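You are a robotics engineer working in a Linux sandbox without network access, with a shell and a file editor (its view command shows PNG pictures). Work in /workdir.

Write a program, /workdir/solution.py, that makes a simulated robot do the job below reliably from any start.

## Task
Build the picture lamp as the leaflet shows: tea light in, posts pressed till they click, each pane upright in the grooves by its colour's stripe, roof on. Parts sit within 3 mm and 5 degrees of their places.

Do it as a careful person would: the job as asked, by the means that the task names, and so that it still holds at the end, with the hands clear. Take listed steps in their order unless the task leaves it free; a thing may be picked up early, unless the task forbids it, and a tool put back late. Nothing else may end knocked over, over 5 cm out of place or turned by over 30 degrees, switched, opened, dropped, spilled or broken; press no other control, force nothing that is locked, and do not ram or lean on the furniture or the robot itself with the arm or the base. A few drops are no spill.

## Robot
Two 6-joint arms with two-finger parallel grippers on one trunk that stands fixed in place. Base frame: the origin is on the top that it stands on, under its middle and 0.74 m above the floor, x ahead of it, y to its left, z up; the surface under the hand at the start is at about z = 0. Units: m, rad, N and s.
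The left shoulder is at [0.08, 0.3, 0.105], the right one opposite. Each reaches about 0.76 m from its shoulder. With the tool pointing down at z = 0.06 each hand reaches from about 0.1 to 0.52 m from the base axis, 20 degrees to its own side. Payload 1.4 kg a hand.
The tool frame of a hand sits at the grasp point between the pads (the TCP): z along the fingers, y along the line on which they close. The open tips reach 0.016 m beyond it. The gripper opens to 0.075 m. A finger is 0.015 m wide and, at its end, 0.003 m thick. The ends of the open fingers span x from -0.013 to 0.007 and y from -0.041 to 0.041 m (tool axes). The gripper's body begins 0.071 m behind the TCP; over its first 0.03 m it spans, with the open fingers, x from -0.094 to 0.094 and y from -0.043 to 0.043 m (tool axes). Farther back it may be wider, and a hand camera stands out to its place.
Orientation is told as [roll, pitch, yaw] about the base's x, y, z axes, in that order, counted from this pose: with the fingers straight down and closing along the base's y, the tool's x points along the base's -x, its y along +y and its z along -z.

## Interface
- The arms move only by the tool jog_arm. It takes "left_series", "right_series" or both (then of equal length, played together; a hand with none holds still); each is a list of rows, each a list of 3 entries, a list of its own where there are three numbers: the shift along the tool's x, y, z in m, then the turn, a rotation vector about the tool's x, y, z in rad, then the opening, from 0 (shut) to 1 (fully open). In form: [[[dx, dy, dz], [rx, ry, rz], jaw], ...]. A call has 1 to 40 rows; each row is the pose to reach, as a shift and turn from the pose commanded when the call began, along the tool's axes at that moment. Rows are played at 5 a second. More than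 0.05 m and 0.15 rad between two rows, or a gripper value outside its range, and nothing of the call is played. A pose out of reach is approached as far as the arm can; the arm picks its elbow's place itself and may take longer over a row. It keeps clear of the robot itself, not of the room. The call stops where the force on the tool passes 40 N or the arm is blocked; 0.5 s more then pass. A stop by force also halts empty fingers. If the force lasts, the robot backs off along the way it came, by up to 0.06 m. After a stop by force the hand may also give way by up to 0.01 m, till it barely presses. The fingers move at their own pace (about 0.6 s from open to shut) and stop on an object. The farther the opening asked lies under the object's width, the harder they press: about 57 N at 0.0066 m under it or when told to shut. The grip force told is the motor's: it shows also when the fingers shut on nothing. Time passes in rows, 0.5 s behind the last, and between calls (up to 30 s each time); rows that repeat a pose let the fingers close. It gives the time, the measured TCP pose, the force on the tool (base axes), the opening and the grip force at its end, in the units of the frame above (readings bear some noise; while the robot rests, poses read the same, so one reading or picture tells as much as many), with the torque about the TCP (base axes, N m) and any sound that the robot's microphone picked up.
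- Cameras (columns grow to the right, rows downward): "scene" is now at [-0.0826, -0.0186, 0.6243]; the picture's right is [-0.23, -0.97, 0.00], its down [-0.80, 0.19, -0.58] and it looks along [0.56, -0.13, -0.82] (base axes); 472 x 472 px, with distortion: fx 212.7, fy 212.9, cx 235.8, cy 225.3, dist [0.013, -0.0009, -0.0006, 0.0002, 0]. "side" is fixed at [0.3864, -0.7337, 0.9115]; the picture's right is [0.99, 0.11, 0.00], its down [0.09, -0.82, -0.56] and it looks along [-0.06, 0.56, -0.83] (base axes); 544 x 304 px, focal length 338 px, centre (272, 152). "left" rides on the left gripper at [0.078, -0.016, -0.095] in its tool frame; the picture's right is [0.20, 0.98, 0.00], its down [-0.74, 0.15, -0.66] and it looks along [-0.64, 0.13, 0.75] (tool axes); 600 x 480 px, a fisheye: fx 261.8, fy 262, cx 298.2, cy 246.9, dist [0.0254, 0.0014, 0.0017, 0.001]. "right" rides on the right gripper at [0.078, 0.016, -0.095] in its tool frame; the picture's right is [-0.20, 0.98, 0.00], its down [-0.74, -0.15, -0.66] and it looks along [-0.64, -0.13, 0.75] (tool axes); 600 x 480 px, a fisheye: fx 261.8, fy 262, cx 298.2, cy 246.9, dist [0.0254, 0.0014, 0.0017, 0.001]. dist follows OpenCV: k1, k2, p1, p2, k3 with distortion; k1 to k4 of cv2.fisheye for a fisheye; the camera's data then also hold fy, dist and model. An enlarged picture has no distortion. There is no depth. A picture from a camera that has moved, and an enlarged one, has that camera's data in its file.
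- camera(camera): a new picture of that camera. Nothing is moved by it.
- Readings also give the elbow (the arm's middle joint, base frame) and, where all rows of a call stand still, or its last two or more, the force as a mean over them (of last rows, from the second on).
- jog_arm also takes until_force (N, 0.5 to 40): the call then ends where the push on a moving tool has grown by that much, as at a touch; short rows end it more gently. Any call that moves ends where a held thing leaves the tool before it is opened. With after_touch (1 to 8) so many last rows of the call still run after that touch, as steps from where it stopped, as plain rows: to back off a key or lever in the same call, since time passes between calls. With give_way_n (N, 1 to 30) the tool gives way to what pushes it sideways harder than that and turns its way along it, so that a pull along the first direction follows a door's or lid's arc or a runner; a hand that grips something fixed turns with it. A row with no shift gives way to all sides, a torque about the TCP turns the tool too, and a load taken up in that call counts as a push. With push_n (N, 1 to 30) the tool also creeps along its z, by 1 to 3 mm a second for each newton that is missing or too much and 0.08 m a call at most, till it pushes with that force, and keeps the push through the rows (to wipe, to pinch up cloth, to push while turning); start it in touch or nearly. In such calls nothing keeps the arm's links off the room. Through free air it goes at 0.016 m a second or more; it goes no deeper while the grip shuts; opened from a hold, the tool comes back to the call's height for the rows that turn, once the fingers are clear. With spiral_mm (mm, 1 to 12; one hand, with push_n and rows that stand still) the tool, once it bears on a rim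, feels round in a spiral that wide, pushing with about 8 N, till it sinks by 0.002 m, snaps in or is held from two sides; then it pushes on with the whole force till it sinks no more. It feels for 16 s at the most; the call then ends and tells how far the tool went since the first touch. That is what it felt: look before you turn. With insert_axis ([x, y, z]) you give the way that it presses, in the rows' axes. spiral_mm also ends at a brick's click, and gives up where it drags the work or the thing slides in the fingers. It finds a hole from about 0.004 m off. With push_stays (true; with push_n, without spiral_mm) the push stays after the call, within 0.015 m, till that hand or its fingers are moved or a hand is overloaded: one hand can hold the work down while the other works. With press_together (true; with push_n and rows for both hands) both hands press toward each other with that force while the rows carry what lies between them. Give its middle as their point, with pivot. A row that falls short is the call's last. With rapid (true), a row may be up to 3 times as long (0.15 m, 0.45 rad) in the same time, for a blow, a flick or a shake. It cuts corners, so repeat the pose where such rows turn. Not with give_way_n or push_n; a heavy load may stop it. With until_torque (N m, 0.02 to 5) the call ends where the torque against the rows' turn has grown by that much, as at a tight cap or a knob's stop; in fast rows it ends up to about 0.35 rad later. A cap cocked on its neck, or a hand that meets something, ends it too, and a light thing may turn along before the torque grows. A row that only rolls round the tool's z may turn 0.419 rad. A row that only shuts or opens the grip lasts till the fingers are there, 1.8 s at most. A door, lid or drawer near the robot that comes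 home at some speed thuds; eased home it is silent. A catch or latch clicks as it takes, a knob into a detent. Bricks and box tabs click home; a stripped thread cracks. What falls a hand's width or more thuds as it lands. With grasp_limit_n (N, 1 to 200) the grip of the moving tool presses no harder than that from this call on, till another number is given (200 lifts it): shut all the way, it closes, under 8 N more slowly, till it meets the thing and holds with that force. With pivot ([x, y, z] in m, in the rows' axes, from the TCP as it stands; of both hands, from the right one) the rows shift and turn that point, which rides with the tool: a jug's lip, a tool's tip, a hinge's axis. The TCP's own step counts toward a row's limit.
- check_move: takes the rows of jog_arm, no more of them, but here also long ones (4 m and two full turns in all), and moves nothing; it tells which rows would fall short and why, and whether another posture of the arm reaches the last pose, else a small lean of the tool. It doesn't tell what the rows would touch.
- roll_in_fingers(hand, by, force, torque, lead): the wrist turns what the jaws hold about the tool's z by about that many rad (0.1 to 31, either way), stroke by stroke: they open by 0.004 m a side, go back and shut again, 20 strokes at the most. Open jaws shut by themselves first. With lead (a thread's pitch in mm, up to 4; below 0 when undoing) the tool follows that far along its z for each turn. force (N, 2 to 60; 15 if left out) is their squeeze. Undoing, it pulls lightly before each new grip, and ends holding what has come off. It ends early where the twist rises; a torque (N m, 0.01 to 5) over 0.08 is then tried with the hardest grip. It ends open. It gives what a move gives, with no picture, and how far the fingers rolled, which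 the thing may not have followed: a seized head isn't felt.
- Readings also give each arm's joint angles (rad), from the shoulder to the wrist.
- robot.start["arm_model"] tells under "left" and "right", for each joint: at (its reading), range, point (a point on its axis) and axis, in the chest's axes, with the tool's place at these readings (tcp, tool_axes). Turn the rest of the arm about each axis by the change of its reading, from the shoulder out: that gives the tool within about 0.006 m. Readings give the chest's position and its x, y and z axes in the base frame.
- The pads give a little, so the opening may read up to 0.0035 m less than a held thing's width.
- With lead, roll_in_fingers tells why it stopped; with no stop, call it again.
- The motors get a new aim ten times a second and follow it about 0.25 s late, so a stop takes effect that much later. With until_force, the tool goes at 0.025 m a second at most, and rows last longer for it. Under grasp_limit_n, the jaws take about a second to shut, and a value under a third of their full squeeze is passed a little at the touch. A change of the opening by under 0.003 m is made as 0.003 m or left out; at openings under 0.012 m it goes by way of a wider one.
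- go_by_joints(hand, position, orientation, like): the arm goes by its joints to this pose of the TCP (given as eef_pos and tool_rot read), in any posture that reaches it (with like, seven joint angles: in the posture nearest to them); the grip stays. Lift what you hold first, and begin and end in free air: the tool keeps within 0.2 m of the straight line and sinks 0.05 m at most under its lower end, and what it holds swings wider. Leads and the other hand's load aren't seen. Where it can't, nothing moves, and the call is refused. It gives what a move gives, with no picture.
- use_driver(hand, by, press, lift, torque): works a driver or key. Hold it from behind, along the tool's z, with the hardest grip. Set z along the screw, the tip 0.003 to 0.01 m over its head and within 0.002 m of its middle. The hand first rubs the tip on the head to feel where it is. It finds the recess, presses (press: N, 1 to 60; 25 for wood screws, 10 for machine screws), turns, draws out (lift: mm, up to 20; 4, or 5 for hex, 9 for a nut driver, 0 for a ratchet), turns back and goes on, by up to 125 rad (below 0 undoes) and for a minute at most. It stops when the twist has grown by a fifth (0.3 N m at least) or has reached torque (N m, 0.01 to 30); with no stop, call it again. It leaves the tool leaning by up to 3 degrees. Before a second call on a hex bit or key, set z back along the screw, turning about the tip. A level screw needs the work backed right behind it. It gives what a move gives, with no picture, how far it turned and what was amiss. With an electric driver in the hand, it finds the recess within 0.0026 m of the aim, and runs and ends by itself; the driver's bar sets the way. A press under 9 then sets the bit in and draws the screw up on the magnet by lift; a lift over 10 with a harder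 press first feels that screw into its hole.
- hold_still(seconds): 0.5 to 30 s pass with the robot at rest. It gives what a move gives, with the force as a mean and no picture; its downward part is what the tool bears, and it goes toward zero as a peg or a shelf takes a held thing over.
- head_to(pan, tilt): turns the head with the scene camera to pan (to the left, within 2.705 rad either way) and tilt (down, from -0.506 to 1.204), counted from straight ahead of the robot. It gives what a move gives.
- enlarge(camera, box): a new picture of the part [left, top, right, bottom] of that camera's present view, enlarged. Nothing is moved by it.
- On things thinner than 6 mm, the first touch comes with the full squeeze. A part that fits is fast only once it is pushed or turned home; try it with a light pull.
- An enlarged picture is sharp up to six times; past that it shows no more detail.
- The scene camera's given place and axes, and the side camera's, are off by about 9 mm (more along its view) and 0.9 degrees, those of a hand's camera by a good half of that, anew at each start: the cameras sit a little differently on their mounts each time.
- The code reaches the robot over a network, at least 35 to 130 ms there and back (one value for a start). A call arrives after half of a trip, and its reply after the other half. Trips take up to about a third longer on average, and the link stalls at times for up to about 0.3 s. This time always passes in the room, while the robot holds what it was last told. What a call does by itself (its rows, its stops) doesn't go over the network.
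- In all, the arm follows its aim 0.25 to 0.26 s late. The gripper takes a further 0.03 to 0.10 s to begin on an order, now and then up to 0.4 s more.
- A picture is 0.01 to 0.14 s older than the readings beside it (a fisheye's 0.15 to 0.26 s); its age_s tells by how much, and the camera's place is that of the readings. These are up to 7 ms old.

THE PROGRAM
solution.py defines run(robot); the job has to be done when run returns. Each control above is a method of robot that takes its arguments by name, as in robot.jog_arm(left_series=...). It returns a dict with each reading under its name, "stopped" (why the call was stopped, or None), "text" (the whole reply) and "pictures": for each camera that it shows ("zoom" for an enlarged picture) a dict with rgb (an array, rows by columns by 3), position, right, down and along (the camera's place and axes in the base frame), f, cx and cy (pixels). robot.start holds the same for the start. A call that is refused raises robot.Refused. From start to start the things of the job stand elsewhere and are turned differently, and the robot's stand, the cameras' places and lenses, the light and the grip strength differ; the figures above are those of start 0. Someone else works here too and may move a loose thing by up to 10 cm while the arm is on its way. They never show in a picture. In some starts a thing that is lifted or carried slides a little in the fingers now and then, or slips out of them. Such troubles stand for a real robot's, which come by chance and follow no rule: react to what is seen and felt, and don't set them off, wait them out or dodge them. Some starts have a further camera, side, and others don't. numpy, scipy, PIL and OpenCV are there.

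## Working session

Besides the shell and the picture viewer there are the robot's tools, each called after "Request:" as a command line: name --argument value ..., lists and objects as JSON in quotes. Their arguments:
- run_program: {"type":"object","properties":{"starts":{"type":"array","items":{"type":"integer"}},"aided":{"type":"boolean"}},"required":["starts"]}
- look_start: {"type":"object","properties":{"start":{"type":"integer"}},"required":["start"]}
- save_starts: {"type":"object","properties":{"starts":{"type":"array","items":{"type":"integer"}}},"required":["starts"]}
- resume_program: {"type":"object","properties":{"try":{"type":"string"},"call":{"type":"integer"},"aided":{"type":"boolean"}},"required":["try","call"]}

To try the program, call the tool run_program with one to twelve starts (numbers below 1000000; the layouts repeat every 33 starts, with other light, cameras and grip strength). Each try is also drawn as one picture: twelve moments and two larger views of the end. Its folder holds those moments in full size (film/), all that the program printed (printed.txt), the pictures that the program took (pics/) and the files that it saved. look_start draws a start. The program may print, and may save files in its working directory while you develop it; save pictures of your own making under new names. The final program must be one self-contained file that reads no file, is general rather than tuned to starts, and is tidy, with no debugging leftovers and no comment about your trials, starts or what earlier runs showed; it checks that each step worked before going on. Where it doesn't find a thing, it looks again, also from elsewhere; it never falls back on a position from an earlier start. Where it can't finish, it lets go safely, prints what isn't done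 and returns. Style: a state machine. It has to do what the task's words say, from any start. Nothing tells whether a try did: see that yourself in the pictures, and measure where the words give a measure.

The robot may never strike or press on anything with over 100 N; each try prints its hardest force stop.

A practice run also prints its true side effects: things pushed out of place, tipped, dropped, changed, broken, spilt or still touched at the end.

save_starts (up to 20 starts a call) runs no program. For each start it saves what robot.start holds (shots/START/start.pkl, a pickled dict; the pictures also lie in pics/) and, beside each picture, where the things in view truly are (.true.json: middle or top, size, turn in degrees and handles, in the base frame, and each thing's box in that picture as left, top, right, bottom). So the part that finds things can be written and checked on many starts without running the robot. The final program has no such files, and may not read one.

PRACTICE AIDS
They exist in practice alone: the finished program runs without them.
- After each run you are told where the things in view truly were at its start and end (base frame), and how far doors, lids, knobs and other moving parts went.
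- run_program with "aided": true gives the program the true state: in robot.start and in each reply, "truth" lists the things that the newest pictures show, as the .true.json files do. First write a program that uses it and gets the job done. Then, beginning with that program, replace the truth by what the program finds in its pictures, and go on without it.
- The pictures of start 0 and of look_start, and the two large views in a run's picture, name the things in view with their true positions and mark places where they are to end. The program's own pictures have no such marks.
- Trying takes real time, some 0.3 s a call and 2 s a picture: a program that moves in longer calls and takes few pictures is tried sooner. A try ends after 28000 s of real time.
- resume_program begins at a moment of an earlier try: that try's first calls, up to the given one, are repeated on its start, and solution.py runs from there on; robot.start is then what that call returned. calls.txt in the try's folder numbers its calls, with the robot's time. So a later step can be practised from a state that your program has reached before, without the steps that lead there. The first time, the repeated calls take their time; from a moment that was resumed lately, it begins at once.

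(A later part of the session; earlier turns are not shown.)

View /workdir/out/a.png

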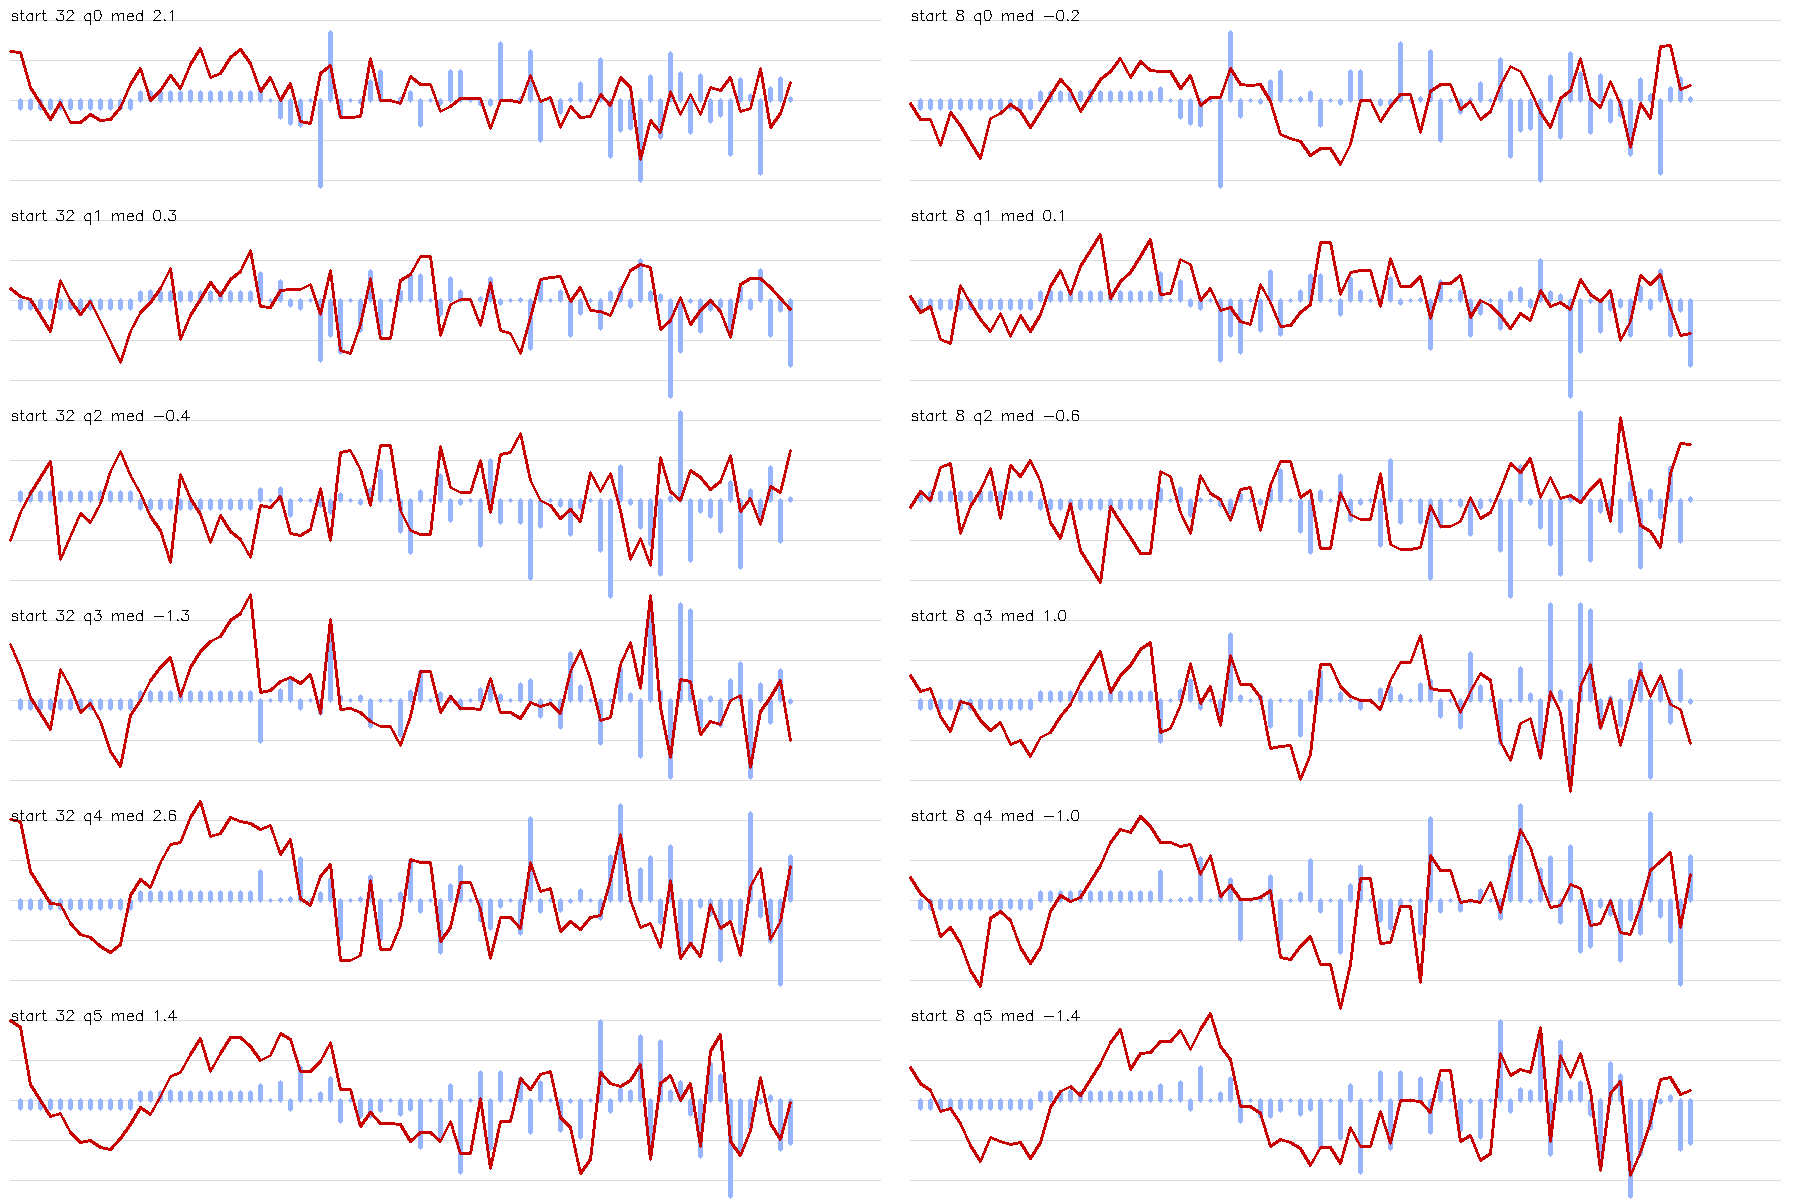

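```bash
cd /workdir && wc -l src/*.py dev/*.py
```

```text
   153 src/a_geometry.py
   145 src/b_shapes.py
   106 src/c_parts.py
   247 src/d_vision.py
    95 src/f_room.py
   144 src/g_arm.py
    65 src/h_world.py
    66 src/i_plans.py
    57 dev/ba.py
     6 dev/build.py
    17 dev/exp1.py
    24 dev/exp2.py
    58 dev/fingerfit.py
    46 dev/fit_base.py
     8 dev/fits.py
    58 dev/hook.py
    54 dev/kin.py
  1035 dev/lamp.py
    35 dev/meas.py
    88 dev/mo.py
    17 dev/mont.py
   120 dev/proto.py
    12 dev/show.py
    74 dev/study.py
    39 dev/study2.py
    13 dev/summ.py
    12 dev/t.py
    13 dev/truth.py
    21 dev/vis.py
  2828 total
```

```bash
cd /workdir && cat src/a_geometry.py src/b_shapes.py src/c_parts.py
```

```text
"""Builds the picture lamp: tea light, four posts, four panes, roof.

The head camera finds the parts. Each hand camera then measures them by fitting edge models, which
also tells how far the hand truly is from its readings. A planner picks the arm and the grasp, the
part in the fingers is lined up by sight, and the last millimetre is found by feel.
"""
import functools
import itertools

import cv2
import numpy as np
from scipy.spatial.transform import Rotation

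MM = 0.001
UP = np.array([0.0, 0.0, 1.0])
SIDES = ("left", "right")


# ---------------------------------------------------------------- poses

def rot(vector):
    return Rotation.from_rotvec(vector).as_matrix()


def rotvec(R):
    return Rotation.from_matrix(R).as_rotvec()


def rx(a):
    c, s = np.cos(a), np.sin(a)
    return np.array([[1, 0, 0], [0, c, -s], [0, s, c]])


def ry(a):
    c, s = np.cos(a), np.sin(a)
    return np.array([[c, 0, s], [0, 1, 0], [-s, 0, c]])


def rz(a):
    c, s = np.cos(a), np.sin(a)
    return np.array([[c, -s, 0], [s, c, 0], [0, 0, 1]])


def pose(position=(0, 0, 0), R=None):
    T = np.eye(4)
    T[:3, 3] = position
    if R is not None:
        T[:3, :3] = R
    return T


def inv(T):
    return pose(-T[:3, :3].T @ T[:3, 3], T[:3, :3].T)


def apply(T, points):
    return np.asarray(points, float) @ T[:3, :3].T + T[:3, 3]


def shifted(T, shift):
    return pose(T[:3, 3] + shift, T[:3, :3])


def twist(x, centre):
    """The motion that turns by x[3:] about centre and then shifts by x[:3]."""
    R = rot(x[3:])
    return pose(centre - R @ centre + x[:3], R)


def gap(A, B):
    """Shift and rotation vector, in the outer axes, that take pose A to pose B."""
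    return np.append(B[:3, 3] - A[:3, 3], rotvec(B[:3, :3] @ A[:3, :3].T))


def heading(T):
    return np.arctan2(T[1, 0] - T[0, 1], T[0, 0] + T[1, 1])


def levelled(T):
    """The pose of a thing that stands on the table, nearest to T."""
    return pose([T[0, 3], T[1, 3], 0.0], rz(heading(T)))


def lean_of(T):
    return np.arccos(np.clip(T[2, 2], -1, 1))


def norm(v):
    return np.linalg.norm(v, axis=-1)


def unit(v):
    return v / (norm(v)[..., None] + 1e-12)


def corners(low, high):
    return np.array(list(itertools.product(*zip(low, high))), float)


# ---------------------------------------------------------------- kinematics
# Joints, the same for both arms: yaw, shoulder, elbow, wrist pitch, wrist lean, roll.

DOWN = np.diag([-1.0, 1.0, -1.0])
SHOULDER = {"left": np.array([0.06, 0.3, 0.105]), "right": np.array([0.06, -0.3, 0.105])}
SHOULDER_AHEAD, UPPER_ARM, FOREARM, FOREARM_BEND, WRIST = 0.02, 0.264, 0.25224, 0.2402, 0.0739
WRIST_TO_TCP = np.array([0.044, 0.0, 0.1663])
JOINT_LOW = np.array([-1.9, -1.0, 0.5, -1.536, -1.536, -2.059])
JOINT_HIGH = np.array([1.9, 2.0, 3.0, 1.536, 1.536, 2.059])


def links(side, q):
    """Shoulder, elbow, the pose of the wrist's link and the pose of the tool."""
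    Z = rz(q[0])
    shoulder = SHOULDER[side] + Z[:, 0] * SHOULDER_AHEAD
    elbow = shoulder + (Z @ ry(q[1]))[:, 2] * UPPER_ARM
    wrist = pose(elbow + (Z @ ry(q[1] + q[2] - FOREARM_BEND))[:, 2] * FOREARM, Z @ ry(q[1] + q[2] + q[3]))
    R = wrist[:3, :3] @ rx(q[4]) @ rz(q[5])
    return shoulder, elbow, wrist, pose(wrist[:3, 3] + wrist[:3, 2] * WRIST + R @ WRIST_TO_TCP, R)


def forward(side, q):
    return links(side, q)[3]


def joints(side, T):
    """The joint angles for a tool pose; beyond reach, those of the stretched arm."""
    hub = T[:3, 3] - T[:3, :3] @ WRIST_TO_TCP - SHOULDER[side]
    yaw = np.arctan2(hub[1], hub[0])
    M = rz(-yaw) @ T[:3, :3]
    pitch = (np.arctan2(M[0, 2], M[2, 2]) + np.pi / 2) % (2 * np.pi) - np.pi / 2
    x = np.hypot(hub[0], hub[1]) - SHOULDER_AHEAD - WRIST * np.sin(pitch)
    z = hub[2] - WRIST * np.cos(pitch)
    cosine = np.clip((x * x + z * z - UPPER_ARM ** 2 - FOREARM ** 2) / (2 * UPPER_ARM * FOREARM), -1, 1)
    bend = np.arccos(cosine)
    lift = np.arctan2(x, z) - np.arctan2(FOREARM * np.sin(bend), UPPER_ARM + FOREARM * cosine)
    elbow = bend + FOREARM_BEND
    return np.array([yaw, lift, elbow, pitch - lift - elbow,
                     np.arcsin(np.clip(-M[1, 2], -1, 1)), np.arctan2(M[1, 0], M[1, 1])])


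def slack(q):
    """How far the joint nearest to its end is from it."""
    return np.minimum(q - JOINT_LOW, JOINT_HIGH - q).min()


def eased(side, T, margin=0.08):
    """The pose T, leant outward about the TCP as far as the wrist's pitch calls for."""
    for _ in range(50):
        q = joints(side, T)
        if q[3] < JOINT_HIGH[3] - margin:
            break
        T = pose(T[:3, 3], rot(rz(q[0])[:, 1] * -0.02) @ T[:3, :3])
    return T
# ---------------------------------------------------------------- colours

LIGHT, DARK, RED, GREEN, BLUE, YELLOW, WOOD, BROWN, BRASS, FLAME = range(10)
PANE_COLOURS = {RED: "red", GREEN: "green", BLUE: "blue", YELLOW: "yellow"}
# Per material: the range of its brightness (the table's is 1), its tint as (R-G, G-B) / (R+G+B),
# the range of that tint's strength, and how far a tint may stray.
MATERIALS = {
    LIGHT: ((0.55, 1.6), (0.0, 0.0), (0, 1), 0.022),
    DARK: ((0.0, 0.42), (0.0, -0.005), (0, 1), 0.03),
    RED: ((0.12, 0.7), (0.40, 0.0), (0.55, 1.3), 0.04),
    GREEN: ((0.12, 0.65), (-0.2, 0.17), (0.45, 1.4), 0.04),
    BLUE: ((0.15, 0.75), (-0.1, -0.23), (0.5, 1.4), 0.04),
    YELLOW: ((0.3, 1.0), (0.07, 0.29), (0.65, 1.25), 0.028),
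    WOOD: ((0.42, 1.0), (0.06, 0.09), (0.75, 1.4), 0.018),
    BROWN: ((0.06, 0.5), (0.125, 0.07), (0.5, 1.4), 0.025),
    BRASS: ((0.08, 0.6), (0.11, 0.27), (0.65, 1.3), 0.035),
    FLAME: ((0.55, 1.2), (0.12, 0.18), (0.7, 1.35), 0.022),
}
LEVELS, BRIGHTEST = 64, 1.6


def colour_table():
    """For each colour, how likely each material is to show it."""
    steps = ((np.arange(LEVELS, dtype=np.float32) + 0.5) / LEVELS) ** 2 * BRIGHTEST
    r, g, b = (c.ravel() for c in np.meshgrid(steps, steps, steps, indexing="ij"))
    level = (r + g + b) / 3
    tint = np.stack([r - g, g - b], 1) / (3 * level + 0.06)[:, None]
    table = np.zeros((len(level), len(MATERIALS)), np.float32)
    for material, (levels, middle, strengths, spread) in MATERIALS.items():
        middle = np.array(middle)
        strength = np.clip(tint @ middle / (middle @ middle + 1e-9), *strengths)
        stray = norm(tint - strength[:, None] * middle) / (spread + 0.002 / (level + 0.03))
        shade = (level - np.clip(level, *levels)) / 0.05
        table[:, material] = np.exp(-0.5 * (stray ** 2 + shade ** 2))
    return table / (0.05 + np.maximum(table.sum(1, keepdims=True), table.max(1, keepdims=True)))


COLOUR_TABLE = colour_table()


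def colour_index(rgb):
    steps = np.minimum(np.sqrt(np.maximum(rgb, 0) / BRIGHTEST) * LEVELS, LEVELS - 1).astype(np.int32)
    return (steps[..., 0] * LEVELS + steps[..., 1]) * LEVELS + steps[..., 2]


# ---------------------------------------------------------------- shapes

def oblong(x0, x1, y0, y1, z):
    return np.array([[x0, y0, z], [x1, y0, z], [x1, y1, z], [x0, y1, z]]) * MM


def square(half, z):
    return oblong(-half, half, -half, half, z)


def circle(radius, z, count=36):
    a = np.arange(count) * 2 * np.pi / count
    return np.stack([radius * np.cos(a), radius * np.sin(a), np.full(count, z)], 1) * MM


QUARTERS = [rz(k * np.pi / 2) for k in range(4)]
SMOOTH, CREASE, OUTLINE = range(3)


class Shape:
    """A rigid part made of convex solids, with points sampled along its edges and over its faces."""

    def __init__(self, pitch):
        self.pitch = pitch * MM
        self.solids, self.edge_rows, self.face_rows, self.vertices = [], [], [], []

    def edge(self, a, b, n1, n2, outward, material, kind):
        count = max(1, round(norm(b - a) / self.pitch))
        for t in (np.arange(count) + 0.5) / count:
            self.edge_rows.append([*(a + (b - a) * t), *unit(b - a), *n1, *n2, *unit(outward), material, kind])

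    def face(self, loop, normal, material):
        """Spreads points over a convex polygon, as many as its area calls for."""
        middle, rng = loop.mean(0), np.random.default_rng(len(self.face_rows))
        for a, b in zip(loop, np.roll(loop, -1, 0)):
            area = norm(np.cross(a - middle, b - middle)) / 2
            for _ in range(int(area / (2.5 * self.pitch) ** 2 + rng.random())):
                weights = rng.dirichlet([1.3, 1, 1])
                self.face_rows.append([*(weights @ [middle, a, b]), *normal, material])

    def solid(self, lower, upper, material, sides=CREASE, rims=CREASE, top=True):
        """A convex solid between two loops that run anticlockwise about the way from lower to upper."""
        count = len(lower)
        walls = [np.array([lower[i], lower[(i + 1) % count], upper[(i + 1) % count], upper[i]])
                 for i in range(count)]
        loops = walls + [lower[::-1], upper]
        normals = [unit(np.cross(loop, np.roll(loop, -1, 0)).sum(0)) for loop in loops]
        self.solids.append((np.array([[*n, -n @ loop.mean(0)] for n, loop in zip(normals, loops)]), material))
        self.vertices += [*lower, *upper]
        for loop, normal in list(zip(loops, normals))[:None if top else -1]:
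            self.face(loop, normal, material)
        for wall, n, before in zip(walls, normals, np.roll(normals[:count], 1, 0)):
            self.edge(wall[0], wall[3], n, before, n + before, material, sides)
            self.edge(wall[0], wall[1], n, normals[-2], n + normals[-2], material, rims)
            self.edge(wall[3], wall[2], n, normals[-1], n + normals[-1], material, rims)

    def mark(self, loop, material, kind=OUTLINE, inside=True):
        """A flat loop, seen from the side on which it runs anticlockwise, with the material inside or outside."""
        normal = unit(np.cross(loop, np.roll(loop, -1, 0)).sum(0))
        for a, b in zip(loop, np.roll(loop, -1, 0)):
            self.edge(a, b, normal, normal, np.cross(b - a, normal) * (1 if inside else -1), material, kind)

    def done(self, blocks=None):
        """Drops the points that are buried in the part itself, and packs the rest into arrays.

        blocks: the boxes that fill the part's room, each as half length, half width, foot and top.
        """
        edges, faces = np.array(self.edge_rows), np.array(self.face_rows)
        for planes, material in self.solids:
            def buried(points):
                return (points @ planes[:, :3].T + planes[:, 3]).max(1) < 0.05 * MM
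            edges = edges[~(buried(edges[:, :3] + edges[:, 12:15] * 0.15 * MM) & (edges[:, 15] == material)
                            & (norm(edges[:, 6:9] - edges[:, 9:12]) > 0))]
            faces = faces[~buried(faces[:, :3] + faces[:, 3:6] * 0.15 * MM)]
        self.edges, self.faces = edges, faces
        self.planes = np.vstack([planes for planes, _ in self.solids])
        self.materials = np.array([material for _, material in self.solids])
        self.first_plane = np.cumsum([0] + [len(planes) for planes, _ in self.solids[:-1]])
        self.low, self.high = np.min(self.vertices, 0), np.max(self.vertices, 0)
        self.box = corners(self.low, self.high)
        spans = [np.array([[-x, -y, foot], [x, y, top]]) * MM for x, y, foot, top in blocks or ()]
        self.blocks = [(pose((low + high) / 2), (high - low) / 2) for low, high in spans or [(self.low, self.high)]]
        return self

    def hides(self, points, eye, material=None):
        """Which points this part, or its solids of one material, hides from the eye; all in the part's frame."""
        reach = norm(self.high - self.low) / 2
        middle, rays = (self.low + self.high) / 2, eye - points
        along = np.clip(((middle - points) * rays).sum(1) / (rays ** 2).sum(1), 0, 1)
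        near = norm(points + rays * along[:, None] - middle) < reach
        hidden = np.zeros(len(points), bool)
        if near.any():
            start = points[near] @ self.planes[:, :3].T + self.planes[:, 3]
            rate = rays[near] @ self.planes[:, :3].T + 1e-12
            cross = -start / rate
            enter = np.maximum.reduceat(np.where(rate < 0, cross, 0), self.first_plane, 1)
            leave = np.minimum.reduceat(np.where(rate > 0, cross, 1), self.first_plane, 1)
            counted = (self.materials == material) | (material is None)
            hidden[near] = ((np.maximum(enter, 0) < np.minimum(leave, 1)) & counted).any(1)
        return hidden
# ---------------------------------------------------------------- the parts (measures in mm)

DECK, RING_TOP, SOCKET = 19.0, 25.0, 48.0
POST_LENGTH, PEG, POST_HALF = 110.0, 10.0, 8.0
PANE_HALF, PANE_THICK, PANE_HEIGHT = 43.5, 3.0, 98.0
LIGHT_RADIUS, LIGHT_HEIGHT = 19.0, 16.7
ROOF_HEIGHT, KNOB_RADIUS, KNOB_FOOT, ROOF_SEAT = 56.0, 10.0, 36.0, 8.0
POST_SLOTS, PANE_SLOTS, SLOT_FLOOR = (-67.5, -22.5, 22.5, 67.5), (-63.0, -21.0, 21.0, 63.0), 5.0
# Sections of a finger along the tool's z: z, its span in x, its inner and outer face.
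FINGER = np.array([(-48, -61.4, 7.5, 3.1, 23), (-11.3, -28.3, 7.4, 0.8, 7.6), (2.1, -16.2, 7.2, 0, 5.4),
                   (16, -3.7, 7.3, 0, 2.8)])


def base_shape(colours):
    """The base, with stripes of these colours on its sides +x, +y, -x and -y."""
    shape = Shape(3)
    shape.solid(square(70, 3), square(70, DECK), DARK)
    for R, colour in zip(QUARTERS, colours):
        shape.solid(oblong(56, 67.1, -33.1, 33.1, DECK) @ R.T, oblong(56, 67.1, -33.1, 33.1, DECK + 0.6) @ R.T,
                    colour, SMOOTH, SMOOTH)
        shape.pitch = 1.2 * MM
        shape.mark((square(5.4, DECK) + [SOCKET * MM, SOCKET * MM, 0]) @ R.T, DARK, CREASE)
        shape.pitch = 3 * MM
    shape.mark(circle(24.1, RING_TOP), BRASS, CREASE)
    shape.mark(circle(19.8, RING_TOP), BRASS, CREASE, inside=False)
    return shape.done([(70, 70, 0, DECK)])


def post_shape():
    shape = Shape(1.2)
    neck = POST_LENGTH - 6
    shape.solid(square(5, 0), square(5, PEG), BROWN)
    shape.pitch = 2 * MM
    shape.solid(square(4, PEG), square(4, POST_LENGTH), BROWN, SMOOTH, SMOOTH)
    for R in QUARTERS:
        foot, shoulder = (oblong(2.1, POST_HALF, 2.1, POST_HALF, z) @ R.T for z in (PEG, neck))
        shape.solid(foot, shoulder, BROWN)
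        shape.solid(shoulder, oblong(3.4, 6.9, 3.4, 6.9, POST_LENGTH) @ R.T, BROWN)
    return shape.done()


def pane_shape(colour):
    shape = Shape(2.5)
    w, t = PANE_HALF, PANE_THICK / 2
    shape.solid(oblong(-w, w, -t, t, 0), oblong(-w, w, -t, t, PANE_HEIGHT), colour, SMOOTH, SMOOTH)
    shape.face_rows = [row for row in shape.face_rows if abs(row[0]) > 34 * MM or abs(row[2] - 49 * MM) > 40 * MM]
    for R in QUARTERS[::2]:
        window = np.array([[-34, -t, 9], [34, -t, 9], [34, -t, 89], [-34, -t, 89]]) * MM
        shape.mark(window @ R.T, colour, inside=False)
    return shape.done()


def light_shape():
    shape = Shape(1.5)
    shape.solid(circle(LIGHT_RADIUS, 0), circle(LIGHT_RADIUS, LIGHT_HEIGHT), LIGHT, SMOOTH)
    for (r0, z0), (r1, z1) in itertools.pairwise([(2.6, LIGHT_HEIGHT), (4.3, 21.5), (0.9, 33.8)]):
        shape.solid(circle(r0, z0, 12), circle(r1, z1, 12), FLAME, SMOOTH, SMOOTH)
    return shape.done([(15, 15, 0, LIGHT_HEIGHT), (4, 4, 0, 36)])


def roof_shape():
    shape = Shape(3)
    shape.solid(square(61, 0), square(61, 10), BROWN)
    shape.solid(square(66, 10), square(66, 14), BROWN)
    shape.solid(square(66, 14), square(14, KNOB_FOOT), BROWN)
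    shape.pitch = 1.5 * MM
    shape.solid(circle(KNOB_RADIUS, KNOB_FOOT, 24), circle(KNOB_RADIUS, ROOF_HEIGHT, 24), BRASS, SMOOTH, SMOOTH)
    return shape.done([(66, 66, 0, 20), (42, 42, 0, 28), (20, 20, 0, KNOB_FOOT), (9, 9, 0, ROOF_HEIGHT)])


def block_shape(half_x, half_y, height):
    shape = Shape(3.5)
    shape.solid(*(oblong(-half_x, half_x, -half_y, half_y, z) for z in (0, height)), WOOD)
    return shape.done()


def leaflet_shape():
    """The board that leans toward the wall; the room behind it counts as filled."""
    shape = Shape(8)
    shape.solid(oblong(-210, 210, -96.5, -92, 0), oblong(-210, 210, 92, 96.5, 265), LIGHT, SMOOTH, SMOOTH)
    shape.done()
    shape.blocks = [(pose([0, 0, 0.1325], rx(-0.62)), np.array([0.21, 0.006, 0.164])),
                    (pose([0, 0.34, 0.5]), np.array([1.5, 0.2, 1.0]))]
    return shape


def finger_shape(sign):
    """One finger in the tool frame, with the jaws shut; sign tells on which side of y it lies."""
    shape = Shape(2)
    loops = [oblong(x0, x1, *sorted((sign * inner, sign * outer)), z) for z, x0, x1, inner, outer in FINGER]
    for lower, upper in itertools.pairwise(loops):
        shape.solid(lower, upper, DARK, SMOOTH, SMOOTH)
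    shape.edge_rows = [row for row in shape.edge_rows if abs(row[5]) > 0.3 or row[2] > 15.9 * MM]
    return shape.done()


def palm_shape():
    shape = Shape(20)
    shape.solid(oblong(-94, 8, -48, 48, -85), oblong(-94, 8, -48, 48, -58), DARK)
    return shape.done()


POST, TEA_LIGHT, ROOF, LEAFLET, PALM = post_shape(), light_shape(), roof_shape(), leaflet_shape(), palm_shape()
PANES = {colour: pane_shape(colour) for colour in PANE_COLOURS}
POST_HOLDER, PANE_HOLDER = block_shape(95, 30, 30), block_shape(55, 80, 24)
FINGERS = {sign: finger_shape(sign) for sign in (-1, 1)}
```

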